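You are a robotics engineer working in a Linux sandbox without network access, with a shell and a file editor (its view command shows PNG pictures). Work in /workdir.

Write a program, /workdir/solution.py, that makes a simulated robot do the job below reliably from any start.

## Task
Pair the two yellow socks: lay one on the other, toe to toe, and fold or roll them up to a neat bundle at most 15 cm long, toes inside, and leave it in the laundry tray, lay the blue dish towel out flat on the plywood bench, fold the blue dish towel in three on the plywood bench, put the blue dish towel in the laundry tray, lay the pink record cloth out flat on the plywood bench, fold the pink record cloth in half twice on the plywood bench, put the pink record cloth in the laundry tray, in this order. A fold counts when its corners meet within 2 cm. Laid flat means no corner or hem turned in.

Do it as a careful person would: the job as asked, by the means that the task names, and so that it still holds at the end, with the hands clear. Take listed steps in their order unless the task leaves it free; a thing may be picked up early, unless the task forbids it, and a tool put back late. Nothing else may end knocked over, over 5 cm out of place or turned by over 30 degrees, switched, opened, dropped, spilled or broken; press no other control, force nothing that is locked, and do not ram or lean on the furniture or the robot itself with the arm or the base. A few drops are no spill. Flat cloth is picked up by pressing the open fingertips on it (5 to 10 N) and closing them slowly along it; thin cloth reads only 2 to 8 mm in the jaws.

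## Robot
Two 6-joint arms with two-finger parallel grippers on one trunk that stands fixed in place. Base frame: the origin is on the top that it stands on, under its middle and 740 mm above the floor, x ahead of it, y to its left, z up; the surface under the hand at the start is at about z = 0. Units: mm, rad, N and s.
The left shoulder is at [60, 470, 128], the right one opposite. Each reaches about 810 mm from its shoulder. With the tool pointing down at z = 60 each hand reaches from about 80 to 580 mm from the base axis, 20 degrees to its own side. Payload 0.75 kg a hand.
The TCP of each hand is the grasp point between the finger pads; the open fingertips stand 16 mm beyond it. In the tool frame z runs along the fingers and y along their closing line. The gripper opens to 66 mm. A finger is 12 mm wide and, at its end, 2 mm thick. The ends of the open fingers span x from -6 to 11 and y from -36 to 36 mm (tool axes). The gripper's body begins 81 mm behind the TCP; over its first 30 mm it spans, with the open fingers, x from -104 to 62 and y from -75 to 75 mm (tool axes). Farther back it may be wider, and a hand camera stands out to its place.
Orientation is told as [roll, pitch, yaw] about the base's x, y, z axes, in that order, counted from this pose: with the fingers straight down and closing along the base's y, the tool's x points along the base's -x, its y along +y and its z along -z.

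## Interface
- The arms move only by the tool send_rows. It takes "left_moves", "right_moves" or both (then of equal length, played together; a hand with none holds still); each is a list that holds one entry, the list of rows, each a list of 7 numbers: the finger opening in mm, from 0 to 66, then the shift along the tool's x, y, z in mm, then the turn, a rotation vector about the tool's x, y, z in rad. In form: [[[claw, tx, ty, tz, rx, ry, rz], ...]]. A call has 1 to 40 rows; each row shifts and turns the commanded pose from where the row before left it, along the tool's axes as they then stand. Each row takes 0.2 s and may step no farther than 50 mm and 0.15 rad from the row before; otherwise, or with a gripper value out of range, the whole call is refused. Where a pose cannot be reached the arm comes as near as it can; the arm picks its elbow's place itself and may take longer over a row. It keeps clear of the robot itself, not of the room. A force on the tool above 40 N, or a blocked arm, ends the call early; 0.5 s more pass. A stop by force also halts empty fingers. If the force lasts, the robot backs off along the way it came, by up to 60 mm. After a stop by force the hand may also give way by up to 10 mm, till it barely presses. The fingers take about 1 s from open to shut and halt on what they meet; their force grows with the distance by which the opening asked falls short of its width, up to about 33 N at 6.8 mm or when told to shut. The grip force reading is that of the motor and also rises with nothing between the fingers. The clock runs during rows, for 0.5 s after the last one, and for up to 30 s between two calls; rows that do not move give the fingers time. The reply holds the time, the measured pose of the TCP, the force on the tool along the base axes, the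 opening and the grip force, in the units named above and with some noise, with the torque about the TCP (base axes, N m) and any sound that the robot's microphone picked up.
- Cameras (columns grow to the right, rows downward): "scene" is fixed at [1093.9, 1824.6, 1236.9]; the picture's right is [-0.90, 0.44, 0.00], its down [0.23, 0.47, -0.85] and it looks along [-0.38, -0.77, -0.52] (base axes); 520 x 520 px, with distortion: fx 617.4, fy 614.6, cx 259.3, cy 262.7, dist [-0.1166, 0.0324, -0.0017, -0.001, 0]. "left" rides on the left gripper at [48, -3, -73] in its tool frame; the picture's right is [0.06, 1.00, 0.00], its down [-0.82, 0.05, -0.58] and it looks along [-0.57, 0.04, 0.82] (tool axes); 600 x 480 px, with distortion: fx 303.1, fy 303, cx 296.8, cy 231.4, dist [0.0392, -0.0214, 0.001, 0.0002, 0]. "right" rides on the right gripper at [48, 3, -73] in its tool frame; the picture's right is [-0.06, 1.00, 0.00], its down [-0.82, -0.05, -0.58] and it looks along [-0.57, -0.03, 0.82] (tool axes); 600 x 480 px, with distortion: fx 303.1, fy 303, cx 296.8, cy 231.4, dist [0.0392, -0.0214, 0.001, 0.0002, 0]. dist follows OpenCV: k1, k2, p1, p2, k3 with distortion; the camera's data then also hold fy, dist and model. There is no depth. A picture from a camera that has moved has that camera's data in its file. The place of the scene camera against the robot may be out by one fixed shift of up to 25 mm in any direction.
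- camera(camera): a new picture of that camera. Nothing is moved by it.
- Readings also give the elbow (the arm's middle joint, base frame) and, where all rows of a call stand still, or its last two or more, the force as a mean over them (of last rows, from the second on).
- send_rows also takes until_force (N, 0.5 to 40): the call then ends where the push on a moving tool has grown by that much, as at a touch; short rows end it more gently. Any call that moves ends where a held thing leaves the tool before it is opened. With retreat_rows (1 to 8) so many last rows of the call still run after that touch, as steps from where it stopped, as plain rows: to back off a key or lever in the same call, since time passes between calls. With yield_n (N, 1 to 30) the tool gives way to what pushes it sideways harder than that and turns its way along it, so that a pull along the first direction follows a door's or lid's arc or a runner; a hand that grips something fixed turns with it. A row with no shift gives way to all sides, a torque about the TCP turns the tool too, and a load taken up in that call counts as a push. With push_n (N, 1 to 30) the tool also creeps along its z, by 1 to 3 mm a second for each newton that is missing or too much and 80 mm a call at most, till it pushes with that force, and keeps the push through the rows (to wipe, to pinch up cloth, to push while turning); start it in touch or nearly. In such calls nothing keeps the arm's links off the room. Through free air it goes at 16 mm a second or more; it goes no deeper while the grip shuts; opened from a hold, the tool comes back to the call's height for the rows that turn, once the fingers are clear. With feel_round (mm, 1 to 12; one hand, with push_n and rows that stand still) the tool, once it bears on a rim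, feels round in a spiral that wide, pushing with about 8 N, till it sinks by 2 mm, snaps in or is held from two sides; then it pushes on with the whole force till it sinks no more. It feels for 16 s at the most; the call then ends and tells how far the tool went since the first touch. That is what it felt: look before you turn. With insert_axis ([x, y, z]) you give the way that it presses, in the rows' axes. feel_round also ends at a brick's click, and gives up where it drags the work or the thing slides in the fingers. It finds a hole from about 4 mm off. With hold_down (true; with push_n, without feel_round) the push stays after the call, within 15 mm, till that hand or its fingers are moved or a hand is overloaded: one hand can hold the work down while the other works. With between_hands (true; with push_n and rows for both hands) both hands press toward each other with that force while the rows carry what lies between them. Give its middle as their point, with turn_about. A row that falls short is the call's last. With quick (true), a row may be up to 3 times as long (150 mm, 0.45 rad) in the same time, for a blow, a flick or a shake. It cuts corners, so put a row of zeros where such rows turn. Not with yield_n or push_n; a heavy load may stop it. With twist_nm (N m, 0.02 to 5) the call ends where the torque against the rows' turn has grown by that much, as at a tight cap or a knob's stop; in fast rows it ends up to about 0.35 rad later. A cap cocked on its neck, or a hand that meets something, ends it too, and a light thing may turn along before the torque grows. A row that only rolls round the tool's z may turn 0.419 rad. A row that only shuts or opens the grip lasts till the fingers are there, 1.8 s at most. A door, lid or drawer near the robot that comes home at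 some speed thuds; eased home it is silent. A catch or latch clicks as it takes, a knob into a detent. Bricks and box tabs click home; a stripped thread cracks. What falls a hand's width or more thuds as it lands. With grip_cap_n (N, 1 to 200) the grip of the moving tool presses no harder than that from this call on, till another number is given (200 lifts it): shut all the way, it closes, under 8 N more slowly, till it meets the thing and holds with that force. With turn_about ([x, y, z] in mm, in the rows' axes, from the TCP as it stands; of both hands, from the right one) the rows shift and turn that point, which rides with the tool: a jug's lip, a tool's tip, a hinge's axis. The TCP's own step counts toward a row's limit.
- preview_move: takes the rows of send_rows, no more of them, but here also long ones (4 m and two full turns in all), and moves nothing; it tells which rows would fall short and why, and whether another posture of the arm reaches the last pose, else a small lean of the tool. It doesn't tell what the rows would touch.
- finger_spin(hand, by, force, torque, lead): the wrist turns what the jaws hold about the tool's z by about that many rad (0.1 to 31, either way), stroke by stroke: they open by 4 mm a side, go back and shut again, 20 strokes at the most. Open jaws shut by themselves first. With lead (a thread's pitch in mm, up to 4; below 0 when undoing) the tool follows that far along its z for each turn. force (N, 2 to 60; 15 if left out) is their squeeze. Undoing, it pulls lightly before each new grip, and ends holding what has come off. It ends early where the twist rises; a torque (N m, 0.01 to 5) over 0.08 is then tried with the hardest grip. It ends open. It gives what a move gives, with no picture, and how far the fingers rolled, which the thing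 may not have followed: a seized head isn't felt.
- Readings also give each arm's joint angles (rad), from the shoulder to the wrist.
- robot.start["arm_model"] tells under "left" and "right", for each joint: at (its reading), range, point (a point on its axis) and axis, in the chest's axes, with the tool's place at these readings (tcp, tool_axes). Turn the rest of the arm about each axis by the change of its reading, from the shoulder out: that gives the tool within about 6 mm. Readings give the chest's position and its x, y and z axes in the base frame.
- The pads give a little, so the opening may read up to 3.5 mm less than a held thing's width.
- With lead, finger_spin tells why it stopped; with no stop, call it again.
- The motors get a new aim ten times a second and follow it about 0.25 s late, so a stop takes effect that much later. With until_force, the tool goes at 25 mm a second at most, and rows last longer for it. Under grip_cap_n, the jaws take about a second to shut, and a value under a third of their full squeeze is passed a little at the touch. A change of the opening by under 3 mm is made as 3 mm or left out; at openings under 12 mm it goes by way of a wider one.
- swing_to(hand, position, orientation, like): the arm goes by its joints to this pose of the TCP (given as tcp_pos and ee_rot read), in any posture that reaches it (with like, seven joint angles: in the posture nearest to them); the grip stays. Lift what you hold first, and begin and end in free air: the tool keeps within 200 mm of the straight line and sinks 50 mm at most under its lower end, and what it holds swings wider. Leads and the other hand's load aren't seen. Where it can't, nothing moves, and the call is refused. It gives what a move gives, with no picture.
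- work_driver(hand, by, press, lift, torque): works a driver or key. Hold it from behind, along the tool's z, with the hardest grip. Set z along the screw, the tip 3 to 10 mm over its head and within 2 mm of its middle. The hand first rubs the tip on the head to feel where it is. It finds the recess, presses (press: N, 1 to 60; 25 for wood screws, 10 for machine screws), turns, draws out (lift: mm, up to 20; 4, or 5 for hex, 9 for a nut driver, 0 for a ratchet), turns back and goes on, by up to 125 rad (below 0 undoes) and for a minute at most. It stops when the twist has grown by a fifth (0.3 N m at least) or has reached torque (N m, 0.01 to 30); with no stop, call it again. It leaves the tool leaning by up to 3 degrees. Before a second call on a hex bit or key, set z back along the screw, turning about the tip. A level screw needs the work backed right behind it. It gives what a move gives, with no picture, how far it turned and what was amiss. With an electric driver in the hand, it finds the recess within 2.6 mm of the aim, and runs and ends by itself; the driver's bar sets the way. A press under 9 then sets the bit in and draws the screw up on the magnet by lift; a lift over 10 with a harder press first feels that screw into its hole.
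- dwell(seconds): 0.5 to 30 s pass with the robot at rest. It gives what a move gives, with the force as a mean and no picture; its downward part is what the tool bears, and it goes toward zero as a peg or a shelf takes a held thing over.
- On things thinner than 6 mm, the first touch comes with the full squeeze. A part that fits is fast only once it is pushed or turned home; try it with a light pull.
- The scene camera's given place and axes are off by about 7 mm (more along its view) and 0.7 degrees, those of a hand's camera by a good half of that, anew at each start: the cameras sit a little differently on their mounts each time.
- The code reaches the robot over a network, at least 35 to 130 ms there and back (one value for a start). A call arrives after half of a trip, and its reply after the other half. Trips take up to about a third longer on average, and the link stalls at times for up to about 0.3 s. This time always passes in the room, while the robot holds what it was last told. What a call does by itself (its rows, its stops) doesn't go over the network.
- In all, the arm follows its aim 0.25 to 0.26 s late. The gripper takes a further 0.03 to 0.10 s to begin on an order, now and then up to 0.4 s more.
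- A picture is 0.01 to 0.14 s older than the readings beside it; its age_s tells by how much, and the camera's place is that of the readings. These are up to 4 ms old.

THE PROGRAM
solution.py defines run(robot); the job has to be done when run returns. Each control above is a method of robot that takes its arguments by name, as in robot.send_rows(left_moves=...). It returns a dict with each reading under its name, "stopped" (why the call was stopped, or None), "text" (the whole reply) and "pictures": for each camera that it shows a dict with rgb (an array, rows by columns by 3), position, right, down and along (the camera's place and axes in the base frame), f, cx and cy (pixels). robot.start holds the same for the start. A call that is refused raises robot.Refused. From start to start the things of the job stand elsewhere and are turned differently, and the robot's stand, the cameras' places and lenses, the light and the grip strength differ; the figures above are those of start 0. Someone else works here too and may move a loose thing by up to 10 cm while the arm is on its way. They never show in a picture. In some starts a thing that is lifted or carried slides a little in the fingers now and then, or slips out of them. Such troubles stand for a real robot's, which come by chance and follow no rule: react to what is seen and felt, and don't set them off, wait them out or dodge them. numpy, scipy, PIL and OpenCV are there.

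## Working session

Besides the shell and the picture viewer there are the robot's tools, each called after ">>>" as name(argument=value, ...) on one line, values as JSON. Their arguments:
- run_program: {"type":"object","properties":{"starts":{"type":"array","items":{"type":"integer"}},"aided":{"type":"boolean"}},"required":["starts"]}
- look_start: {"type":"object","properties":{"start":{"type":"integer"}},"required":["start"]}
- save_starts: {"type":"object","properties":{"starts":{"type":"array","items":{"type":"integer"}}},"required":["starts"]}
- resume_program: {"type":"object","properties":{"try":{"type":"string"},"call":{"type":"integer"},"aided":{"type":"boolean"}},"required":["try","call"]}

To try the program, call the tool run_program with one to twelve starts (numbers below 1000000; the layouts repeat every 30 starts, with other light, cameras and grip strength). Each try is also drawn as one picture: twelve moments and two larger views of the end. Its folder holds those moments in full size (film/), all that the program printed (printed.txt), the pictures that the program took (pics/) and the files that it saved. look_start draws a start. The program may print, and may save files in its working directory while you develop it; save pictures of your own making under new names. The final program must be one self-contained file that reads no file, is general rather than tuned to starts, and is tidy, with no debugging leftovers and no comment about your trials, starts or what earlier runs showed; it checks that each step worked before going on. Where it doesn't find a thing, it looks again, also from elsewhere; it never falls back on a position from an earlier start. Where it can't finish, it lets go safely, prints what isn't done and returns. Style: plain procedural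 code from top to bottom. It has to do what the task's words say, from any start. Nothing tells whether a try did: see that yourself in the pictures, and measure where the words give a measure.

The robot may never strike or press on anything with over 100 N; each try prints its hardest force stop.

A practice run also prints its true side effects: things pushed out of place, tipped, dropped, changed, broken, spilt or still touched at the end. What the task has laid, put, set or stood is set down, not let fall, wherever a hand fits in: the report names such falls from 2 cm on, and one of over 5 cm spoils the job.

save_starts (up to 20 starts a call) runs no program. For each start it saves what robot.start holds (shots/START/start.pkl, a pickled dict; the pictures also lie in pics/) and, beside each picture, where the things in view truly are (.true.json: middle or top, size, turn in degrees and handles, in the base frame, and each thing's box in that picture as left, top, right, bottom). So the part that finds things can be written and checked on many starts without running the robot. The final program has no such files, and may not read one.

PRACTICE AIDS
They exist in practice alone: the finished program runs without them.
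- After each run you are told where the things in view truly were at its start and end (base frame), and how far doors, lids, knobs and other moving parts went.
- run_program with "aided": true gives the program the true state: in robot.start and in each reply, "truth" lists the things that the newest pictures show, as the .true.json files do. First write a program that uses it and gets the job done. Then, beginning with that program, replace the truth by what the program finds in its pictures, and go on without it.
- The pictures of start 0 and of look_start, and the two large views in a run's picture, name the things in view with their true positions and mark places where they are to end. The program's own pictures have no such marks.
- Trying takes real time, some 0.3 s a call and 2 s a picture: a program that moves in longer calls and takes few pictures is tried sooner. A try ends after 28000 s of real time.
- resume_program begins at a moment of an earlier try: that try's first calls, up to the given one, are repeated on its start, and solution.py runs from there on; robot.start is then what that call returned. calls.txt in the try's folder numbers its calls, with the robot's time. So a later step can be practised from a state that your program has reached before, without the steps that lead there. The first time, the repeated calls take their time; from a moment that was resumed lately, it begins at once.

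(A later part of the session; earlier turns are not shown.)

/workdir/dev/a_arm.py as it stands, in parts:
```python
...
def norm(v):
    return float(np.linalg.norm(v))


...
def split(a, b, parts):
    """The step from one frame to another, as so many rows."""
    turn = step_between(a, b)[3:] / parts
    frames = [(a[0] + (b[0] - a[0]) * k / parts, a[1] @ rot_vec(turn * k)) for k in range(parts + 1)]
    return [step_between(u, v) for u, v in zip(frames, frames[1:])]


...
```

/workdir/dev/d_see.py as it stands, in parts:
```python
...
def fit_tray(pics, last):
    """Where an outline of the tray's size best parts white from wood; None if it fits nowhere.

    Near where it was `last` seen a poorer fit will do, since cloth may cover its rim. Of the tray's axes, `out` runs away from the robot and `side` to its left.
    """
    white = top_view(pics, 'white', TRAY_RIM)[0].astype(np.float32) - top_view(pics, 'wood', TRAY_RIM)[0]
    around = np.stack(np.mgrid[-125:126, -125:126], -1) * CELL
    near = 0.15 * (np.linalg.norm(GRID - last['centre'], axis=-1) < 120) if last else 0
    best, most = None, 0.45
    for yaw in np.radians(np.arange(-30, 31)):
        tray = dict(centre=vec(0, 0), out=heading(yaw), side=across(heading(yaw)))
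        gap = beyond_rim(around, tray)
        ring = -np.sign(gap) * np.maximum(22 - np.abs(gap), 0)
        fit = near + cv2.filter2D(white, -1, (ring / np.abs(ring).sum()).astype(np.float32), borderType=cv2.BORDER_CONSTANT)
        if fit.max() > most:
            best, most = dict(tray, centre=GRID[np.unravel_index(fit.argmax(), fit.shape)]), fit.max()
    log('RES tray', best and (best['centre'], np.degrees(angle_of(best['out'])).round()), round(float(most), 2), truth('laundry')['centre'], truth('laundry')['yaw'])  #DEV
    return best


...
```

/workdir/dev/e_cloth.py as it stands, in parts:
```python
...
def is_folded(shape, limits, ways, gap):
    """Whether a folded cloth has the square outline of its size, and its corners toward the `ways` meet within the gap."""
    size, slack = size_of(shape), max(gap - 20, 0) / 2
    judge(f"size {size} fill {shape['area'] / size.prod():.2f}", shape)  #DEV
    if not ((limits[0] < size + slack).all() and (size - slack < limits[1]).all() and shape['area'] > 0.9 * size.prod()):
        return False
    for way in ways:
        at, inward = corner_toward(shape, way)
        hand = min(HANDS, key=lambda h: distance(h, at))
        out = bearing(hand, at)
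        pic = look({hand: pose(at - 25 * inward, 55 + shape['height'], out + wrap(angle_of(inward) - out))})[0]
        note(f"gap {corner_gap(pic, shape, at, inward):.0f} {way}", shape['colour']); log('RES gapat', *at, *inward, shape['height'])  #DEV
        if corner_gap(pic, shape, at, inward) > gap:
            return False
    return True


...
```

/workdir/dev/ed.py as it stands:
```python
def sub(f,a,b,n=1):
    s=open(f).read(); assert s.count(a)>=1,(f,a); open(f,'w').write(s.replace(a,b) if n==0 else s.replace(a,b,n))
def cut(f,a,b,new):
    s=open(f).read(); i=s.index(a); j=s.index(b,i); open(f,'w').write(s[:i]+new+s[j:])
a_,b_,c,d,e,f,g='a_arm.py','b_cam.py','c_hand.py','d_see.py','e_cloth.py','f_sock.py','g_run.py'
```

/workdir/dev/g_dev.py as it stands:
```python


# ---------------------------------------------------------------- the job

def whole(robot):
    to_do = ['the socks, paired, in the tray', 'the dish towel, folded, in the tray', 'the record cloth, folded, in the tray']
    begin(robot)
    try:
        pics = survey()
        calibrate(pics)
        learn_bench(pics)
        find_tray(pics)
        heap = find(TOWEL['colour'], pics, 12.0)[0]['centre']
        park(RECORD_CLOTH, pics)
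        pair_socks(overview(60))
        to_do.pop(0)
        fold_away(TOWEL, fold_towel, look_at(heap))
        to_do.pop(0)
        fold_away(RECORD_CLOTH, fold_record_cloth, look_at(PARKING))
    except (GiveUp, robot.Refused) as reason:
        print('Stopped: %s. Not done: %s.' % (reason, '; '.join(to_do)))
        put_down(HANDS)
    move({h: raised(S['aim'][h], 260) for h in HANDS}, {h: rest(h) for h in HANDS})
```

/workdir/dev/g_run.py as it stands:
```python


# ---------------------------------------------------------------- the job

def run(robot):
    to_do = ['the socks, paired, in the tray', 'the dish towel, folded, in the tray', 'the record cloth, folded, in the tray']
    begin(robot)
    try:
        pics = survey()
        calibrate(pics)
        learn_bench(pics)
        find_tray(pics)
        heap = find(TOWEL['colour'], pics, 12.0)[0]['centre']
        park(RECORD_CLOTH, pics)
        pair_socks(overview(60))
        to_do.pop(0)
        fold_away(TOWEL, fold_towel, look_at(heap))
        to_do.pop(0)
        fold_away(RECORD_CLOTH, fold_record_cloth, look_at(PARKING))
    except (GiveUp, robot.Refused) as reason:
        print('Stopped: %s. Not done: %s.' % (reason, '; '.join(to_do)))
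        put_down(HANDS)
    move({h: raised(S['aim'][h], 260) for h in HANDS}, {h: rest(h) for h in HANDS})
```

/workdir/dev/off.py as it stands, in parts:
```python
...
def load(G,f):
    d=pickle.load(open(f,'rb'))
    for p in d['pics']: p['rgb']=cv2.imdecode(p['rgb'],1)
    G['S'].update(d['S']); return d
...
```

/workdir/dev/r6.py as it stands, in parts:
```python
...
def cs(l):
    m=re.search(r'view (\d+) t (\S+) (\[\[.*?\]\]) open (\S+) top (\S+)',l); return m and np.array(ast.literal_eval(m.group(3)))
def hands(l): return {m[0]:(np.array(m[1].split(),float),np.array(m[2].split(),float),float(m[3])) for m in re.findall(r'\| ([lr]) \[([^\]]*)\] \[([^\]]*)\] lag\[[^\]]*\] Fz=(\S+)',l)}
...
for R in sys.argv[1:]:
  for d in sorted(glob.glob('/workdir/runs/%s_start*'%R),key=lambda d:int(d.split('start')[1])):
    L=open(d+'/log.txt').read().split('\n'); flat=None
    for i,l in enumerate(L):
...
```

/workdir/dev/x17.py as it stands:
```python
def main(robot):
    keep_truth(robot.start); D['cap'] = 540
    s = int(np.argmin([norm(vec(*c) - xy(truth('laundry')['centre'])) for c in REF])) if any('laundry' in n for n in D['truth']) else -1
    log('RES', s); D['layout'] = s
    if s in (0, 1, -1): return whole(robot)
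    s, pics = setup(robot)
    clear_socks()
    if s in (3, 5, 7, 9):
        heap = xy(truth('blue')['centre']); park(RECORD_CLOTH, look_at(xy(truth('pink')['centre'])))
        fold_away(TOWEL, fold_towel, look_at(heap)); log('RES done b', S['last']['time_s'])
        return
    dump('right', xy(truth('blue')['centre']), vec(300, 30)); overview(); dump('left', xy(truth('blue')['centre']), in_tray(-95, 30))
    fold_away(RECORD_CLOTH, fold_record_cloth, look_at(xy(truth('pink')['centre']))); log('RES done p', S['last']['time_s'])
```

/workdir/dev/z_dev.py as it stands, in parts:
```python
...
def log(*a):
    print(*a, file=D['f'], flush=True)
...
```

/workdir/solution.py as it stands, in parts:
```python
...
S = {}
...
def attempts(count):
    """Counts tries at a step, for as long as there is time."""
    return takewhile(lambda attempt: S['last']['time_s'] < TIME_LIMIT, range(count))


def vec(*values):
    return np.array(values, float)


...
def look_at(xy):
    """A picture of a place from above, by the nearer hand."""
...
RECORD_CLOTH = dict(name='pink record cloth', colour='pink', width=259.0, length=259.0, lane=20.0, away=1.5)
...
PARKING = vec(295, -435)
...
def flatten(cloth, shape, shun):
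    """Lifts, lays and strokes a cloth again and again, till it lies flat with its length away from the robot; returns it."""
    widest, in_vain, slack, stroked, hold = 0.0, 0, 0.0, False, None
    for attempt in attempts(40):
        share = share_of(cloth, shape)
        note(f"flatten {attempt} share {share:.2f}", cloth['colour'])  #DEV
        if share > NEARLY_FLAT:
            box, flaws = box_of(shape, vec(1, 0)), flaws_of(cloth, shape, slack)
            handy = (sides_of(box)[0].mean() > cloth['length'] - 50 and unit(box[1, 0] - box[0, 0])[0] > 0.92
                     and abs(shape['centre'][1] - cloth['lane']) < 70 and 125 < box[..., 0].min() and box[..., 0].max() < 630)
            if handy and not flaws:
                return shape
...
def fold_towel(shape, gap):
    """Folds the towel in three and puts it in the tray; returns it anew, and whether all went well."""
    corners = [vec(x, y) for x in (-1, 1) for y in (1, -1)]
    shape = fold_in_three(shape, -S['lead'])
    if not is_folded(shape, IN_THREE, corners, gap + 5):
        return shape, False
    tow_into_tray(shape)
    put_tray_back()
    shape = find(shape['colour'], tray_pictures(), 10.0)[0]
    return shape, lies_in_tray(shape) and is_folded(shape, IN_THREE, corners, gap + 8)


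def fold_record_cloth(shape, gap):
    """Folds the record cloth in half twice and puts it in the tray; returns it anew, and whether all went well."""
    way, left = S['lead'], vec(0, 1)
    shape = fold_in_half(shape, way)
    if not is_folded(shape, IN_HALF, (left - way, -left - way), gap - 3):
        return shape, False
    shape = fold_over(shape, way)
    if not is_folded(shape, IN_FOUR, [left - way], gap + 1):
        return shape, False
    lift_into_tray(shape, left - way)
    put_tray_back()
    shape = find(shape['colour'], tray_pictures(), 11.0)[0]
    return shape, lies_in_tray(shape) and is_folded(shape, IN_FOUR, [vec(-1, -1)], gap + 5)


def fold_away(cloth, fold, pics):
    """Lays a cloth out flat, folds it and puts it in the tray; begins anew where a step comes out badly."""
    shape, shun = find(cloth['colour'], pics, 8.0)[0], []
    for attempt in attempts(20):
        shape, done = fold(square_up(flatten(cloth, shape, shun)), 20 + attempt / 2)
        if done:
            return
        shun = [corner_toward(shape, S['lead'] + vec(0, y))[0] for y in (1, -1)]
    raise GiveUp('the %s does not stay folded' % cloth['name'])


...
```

```bash
cd /workdir/dev; python3 - <<'EOF'
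from ed import *
sub(d,"    Near where it was `last` seen a poorer fit will do, since cloth may cover its rim. Of the tray's axes, `out` runs","    Near where it was `last` seen a poorer fit will do, since cloth may cover its rim.\n    Of the tray's axes, `out` runs")
EOF
python3 r6.py 042 043 044 | grep meas-cmd
cat > gp.py <<'EOF'
"""gp.py RUNS: camera gap vs true gap"""
import re,glob,sys,numpy as np,ast
out=[]
for R in sys.argv[1:]:
  for d in sorted(glob.glob('/workdir/runs/%s_start*'%R),key=lambda d:int(d.split('start')[1])):
    L=[l for l in open(d+'/log.txt').read().split('\n') if l.startswith('RES')]
    for i,l in enumerate(L):
        w=l.split()
        if w[1]=='gap' and L[i+1].startswith('RES gapat'):
            m=re.search(r'view (\d+) t (\S+) (\[\[.*?\]\]) open (\S+) top (\S+)',l)
            c=np.array(ast.literal_eval(m.group(3))); a=np.array(L[i+1].split()[2:],float)
            near=c[np.linalg.norm(c[:,:2]-a[:2],axis=1)<70]
            big=np.linalg.norm(c[0,:2]-c[1,:2])>200 and np.linalg.norm(c[0,:2]-c[3,:2])>100 and len(near)<2
            t=max([np.linalg.norm((p-q)[:2]) for p in near for q in near],default=-1)
            t3=max([np.linalg.norm((p-q)) for p in near for q in near],default=-1)
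            out.append((len(near),a[4],float(w[2]),round(t),round(t3),round(np.linalg.norm(near[0,:2]-a[:2])) if len(near) else -1,d.split('/')[-1].replace('_start',':')))
for n in (4,3,2,1):
    print(n,' '.join(f"{o[2]:.0f}/{o[3] if n>1 else o[5]}"+(f"({o[4]})" if o[4]>o[3]+2 else '') for o in sorted(out,key=lambda o:o[2]) if o[0]==n))
EOF
python3 gp.py 036 037 038 039 040 041 042 043 044
for k in blue pink edge; do python3 build.py a_arm b_cam d_see c_hand e_cloth f_sock z_dev x_common x7 >/dev/null; python3 dry.py 0 $k 2>&1 | tail -2; grep -c . /tmp/dry/log.txt; grep "crashed\|Error\|unreachable\|turned" /tmp/dry/log.txt | cut -c1-150; done; cat build.py
```

```text
meas-cmd mean/sd [(1, 1, np.float64(0.015), np.float64(0.008)), (1, -1, np.float64(-0.015), np.float64(0.005)), (0, 1, np.float64(0.016), np.float64(0.008)), (0, -1, np.float64(-0.017), np.float64(0.005))]
4 4/3(6) 5/9(19) 8/9 9/11 9/11 9/10 10/12 10/9 13/12 14/39(42) 15/15(18) 16/16 18/20(27) 28/29 28/18(27)
3 
2 1/10 2/4 2/8 3/8 5/3 5/3 6/4(10) 6/9 6/3 7/5(10) 7/15 7/5(9) 9/31 9/5(13) 9/6(15) 10/6 11/6(14) 11/3 12/11 13/5 14/13(17) 16/19 18/9(14) 18/16(20) 18/15(18) 18/20 19/14(17) 19/18 20/16 21/16 22/20 23/27 23/18 26/21 28/12 29/30 29/28 32/29 33/33 34/32 34/36 35/33 36/29 38/28 38/30(34) 38/37 39/23 48/45 72/34
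1 2/15 2/5 2/1 2/2 3/8 3/4 3/20 3/6 3/8 3/16 3/12 4/9 4/4 4/4 4/5 4/15 4/8 5/5 5/10 5/5 5/25 5/4 6/7 6/9 6/4 6/12 7/9 7/9 7/5 7/7 8/12 8/8 8/4 8/5 8/12 9/4 10/6 10/10 10/4 10/5 10/11 11/9 11/2 11/4 11/5 11/13 12/9 12/5 13/1 14/13 15/10 15/7 15/9 15/16 15/14 15/8 16/24 16/8 16/8 17/10 18/14 18/6 18/8 19/37 19/11 19/11 21/23 21/5 21/29 21/5 22/10 22/6 23/8 23/14 24/24 26/25 26/12 27/6 28/4 29/34 30/20 33/15 35/18 41/27
[]
146
RES unturned view 0 t 36.5 [[550, -447, 1], [510, -336, 1], [518, -180, 1], [544, -315, 45]] open 0.21 top 71.0 size None
RES turned rest -1.57 view 0 t 50.9 [[550, -447, 1], [510, -336, 1], [518, -180, 1], [544, -315, 45]] open 0.21 top 71.0 size None
RES turned rest -1.57 view 0 t 62.9 [[550, -447, 1], [510, -336, 1], [518, -180, 1], [544, -315, 45]] open 0.21 top 71.0 size None
RES turned rest -1.57 view 0 t 75.0 [[550, -447, 1], [510, -336, 1], [518, -180, 1], [544, -315, 45]] open 0.21 top 71.0 size None
RES turned rest -1.57 view 0 t 87.1 [[550, -447, 1], [510, -336, 1], [518, -180, 1], [544, -315, 45]] open 0.21 top 71.0 size None
112
361
import sys,pickle,numpy as np,glob,os,json,base64,re,cv2
parts=[a for a in sys.argv[1:] if '=' not in a]
if len(parts)==1: parts='a_arm b_cam d_see c_hand e_cloth f_sock z_dev x_common'.split()+parts
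opt=dict(a.split('=',1) for a in sys.argv[1:] if '=' in a)
src=''.join(open(f'/workdir/dev/{p}.py').read() for p in parts)
src+='\nREF='+open('/workdir/dev/ref.json').read()+'\n'
if 'state' in opt:
    st={}
    for key in opt['state'].split(','):
        run,v=key.split(':'); f=sorted(glob.glob(f'/workdir/runs/{run}/v*.pkl'))[int(v)-1 if int(v)>0 else int(v)]
        d=pickle.load(open(f,'rb')); n=d['n']+d.get('n0',0)
        t=[float(l.split()[1]) for l in open(f'/workdir/runs/{run}/calls.txt') if l.split()[0]==str(n)]
        st[key]=(base64.b64encode(pickle.dumps((d['S'],d['truth'],n,[]))),np.r_[d['S']['sent']['left'][0],d['S']['sent']['right'][0]].round().tolist(),t[0]); print(key,'resume at call',n,t)
    src+='STATE='+repr(st)+'\n'
if 'tune' in opt: src+='TUNE.update('+opt['tune']+')\n'
open('/workdir/solution.py','w').write(src)
```

```bash
cd /workdir/dev; python3 - <<'EOF'
from ed import *
sub(e,"20 + attempt / 2)","19 + attempt / 4)")
sub(e,"[vec(-1, -1)], gap + 5)","[vec(-1, -1)], gap + 4)")
sub(e,"(left - way, -left - way), gap - 3)","(left - way, -left - way), gap - 1)")
sub(e,"[left - way], gap + 1)","[left - way], gap + 2)")
sub(e,"corners, gap + 5)","corners, gap + 6)")
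sub(e,"corners, gap + 8)","corners, gap + 9)")
sub(e,"for attempt in attempts(20):","for attempt in attempts(40):")
sub('x17.py',"D['cap'] = 540","D['cap'] = 760")
sub('x17.py',"if s in (0, 1, -1)","if s in (12, -1)")
sub('x17.py',"if s in (3, 5, 7, 9)","if s in (13, 15, 17, 19, 21)")
sub('x17.py',"""S['last']['time_s'])
        return
""","""S['last']['time_s'])
        fold_away(RECORD_CLOTH, fold_record_cloth, look_at(PARKING)); log('RES done p', S['last']['time_s'])
        return
""")
EOF
cat > th.py <<'EOF'
"""replay best_hold on stored views to catch crashes"""
import glob,pickle,runpy,numpy as np,cv2,os,time,sys
os.makedirs('/tmp/dry',exist_ok=True); os.chdir('/tmp/dry')
G=runpy.run_path('/workdir/solution.py')['run'].__globals__
f=np.full((480,600),255,np.uint8)
for o in G['FINGER_OUTLINES']: cv2.fillPoly(f,[np.array(o)],0)
n=0;t0=time.time()
for d in sorted(glob.glob('/workdir/runs/044_start*'))[2:9]:
    L=[l for l in open(d+'/log.txt') if l.startswith('RES flatten')]
    for l in L:
        w=l.split(); share=float(w[4]); v=int(w[6])
        if not .3<share<.85: continue
        p=pickle.load(open(glob.glob(f'{d}/v{v:03d}_*')[0],'rb'))
        for q in p['pics']: q['rgb']=cv2.imdecode(q['rgb'],1)
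        G['S'].clear(); G['S'].update(p['S']); G['S']['free']=dict(left=f,right=f)
        cl=G['TOWEL'] if int(d.split('start')[1])%30 in (3,5,7,9) else G['RECORD_CLOTH']
        sh=G['patches'](p['pics'],cl['colour'],2.0)[0]; sh['doubled']=False
        t=time.time(); H=G['holds_on'](cl,sh); h=G['best_hold'](cl,sh,0,[])
        print(d[-4:],v,share,len(H),open('/tmp/dry/log.txt').read().split('RES hold')[-1].split()[0],h and round(np.linalg.norm(h[0]['left'][0]-h[0]['right'][0])),round(time.time()-t,1),end=' | ')
EOF
sed 's/def run(robot)/def whole(robot)/' g_run.py > g_dev.py; python3 build.py a_arm b_cam d_see c_hand e_cloth f_sock g_dev z_dev x_common x17; python3 th.py
```

```text
1052 8 0.44 36 3.1 230 0.0 | 1052 11 0.48 33 2.9 204 0.0 | 1052 14 0.52 39 1.1 194 0.0 | 1052 18 0.47 21 3.4 224 0.0 | 1052 21 0.49 21 3.2 224 0.0 | 1052 24 0.38 30 3.4 162 0.0 | 1052 27 0.46 18 3.5 222 0.0 | 1052 30 0.45 33 2.6 206 0.0 | 1052 33 0.41 39 3.9 160 0.0 | 1052 36 0.41 39 2.1 164 0.0 | 1053 16 0.36 39 3.2 287 0.0 | 1053 19 0.42 15 4.2 239 0.0 | 1053 22 0.45 54 1.8 367 0.0 | 1053 83 0.33 24 1.7 247 0.0 | 1054 8 0.44 21 3.9 222 0.0 | 1054 11 0.49 36 2.4 224 0.0 | 1054 14 0.38 39 0.7 195 0.0 | 1054 17 0.39 36 3.3 222 0.0 | 1054 20 0.46 21 5.3 221 0.0 | 1054 23 0.37 57 2.7 179 0.0 | 1054 27 0.34 30 7.0 None 0.0 | 1054 30 0.38 21 4.0 220 0.0 | 1054 33 0.39 15 4.4 222 0.0 | 1054 37 0.4 21 3.4 223 0.0 | 1054 40 0.51 39 2.5 223 0.0 | 1055 12 0.49 30 3.5 240 0.0 | 1055 15 0.58 39 0.9 224 0.0 | 1055 20 0.75 45 1.4 211 0.0 | 1055 60 0.35 57 2.5 243 0.0 | 1055 63 0.44 39 3.2 238 0.0 | 1055 66 0.76 57 2.9 369 0.0 | 1056 4 0.32 18 7.0 None 0.0 | 1056 7 0.32 27 1.5 199 0.0 | 1056 10 0.4 45 3.0 206 0.0 | 1056 13 0.58 51 1.9 212 0.0 | 1056 16 0.46 27 0.6 209 0.0 | 1056 19 0.36 30 0.6 225 0.0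 | 1056 23 0.44 57 2.9 154 0.0 | 1056 26 0.49 30 1.2 220 0.0 | 1056 29 0.7 57 0.6 224 0.0 | 1056 44 0.81 69 0.2 224 0.0 | 1056 52 0.5 60 2.2 220 0.0 | 1057 17 0.54 30 3.6 347 0.0 | 1057 21 0.8 57 2.2 368 0.0 | 1057 24 0.8 66 1.6 385 0.0 | 1057 78 0.39 33 0.3 234 0.0 | 1058 7 0.43 39 1.9 183 0.0 | 1058 13 0.33 18 2.7 200 0.0 | 1058 17 0.62 21 3.3 225 0.0 | 1058 20 0.46 36 2.4 231 0.0 | 1058 23 0.43 39 2.8 220 0.0 | 1058 26 0.62 33 3.2 224 0.0 | 1058 29 0.67 57 0.2 225 0.0 | 
```

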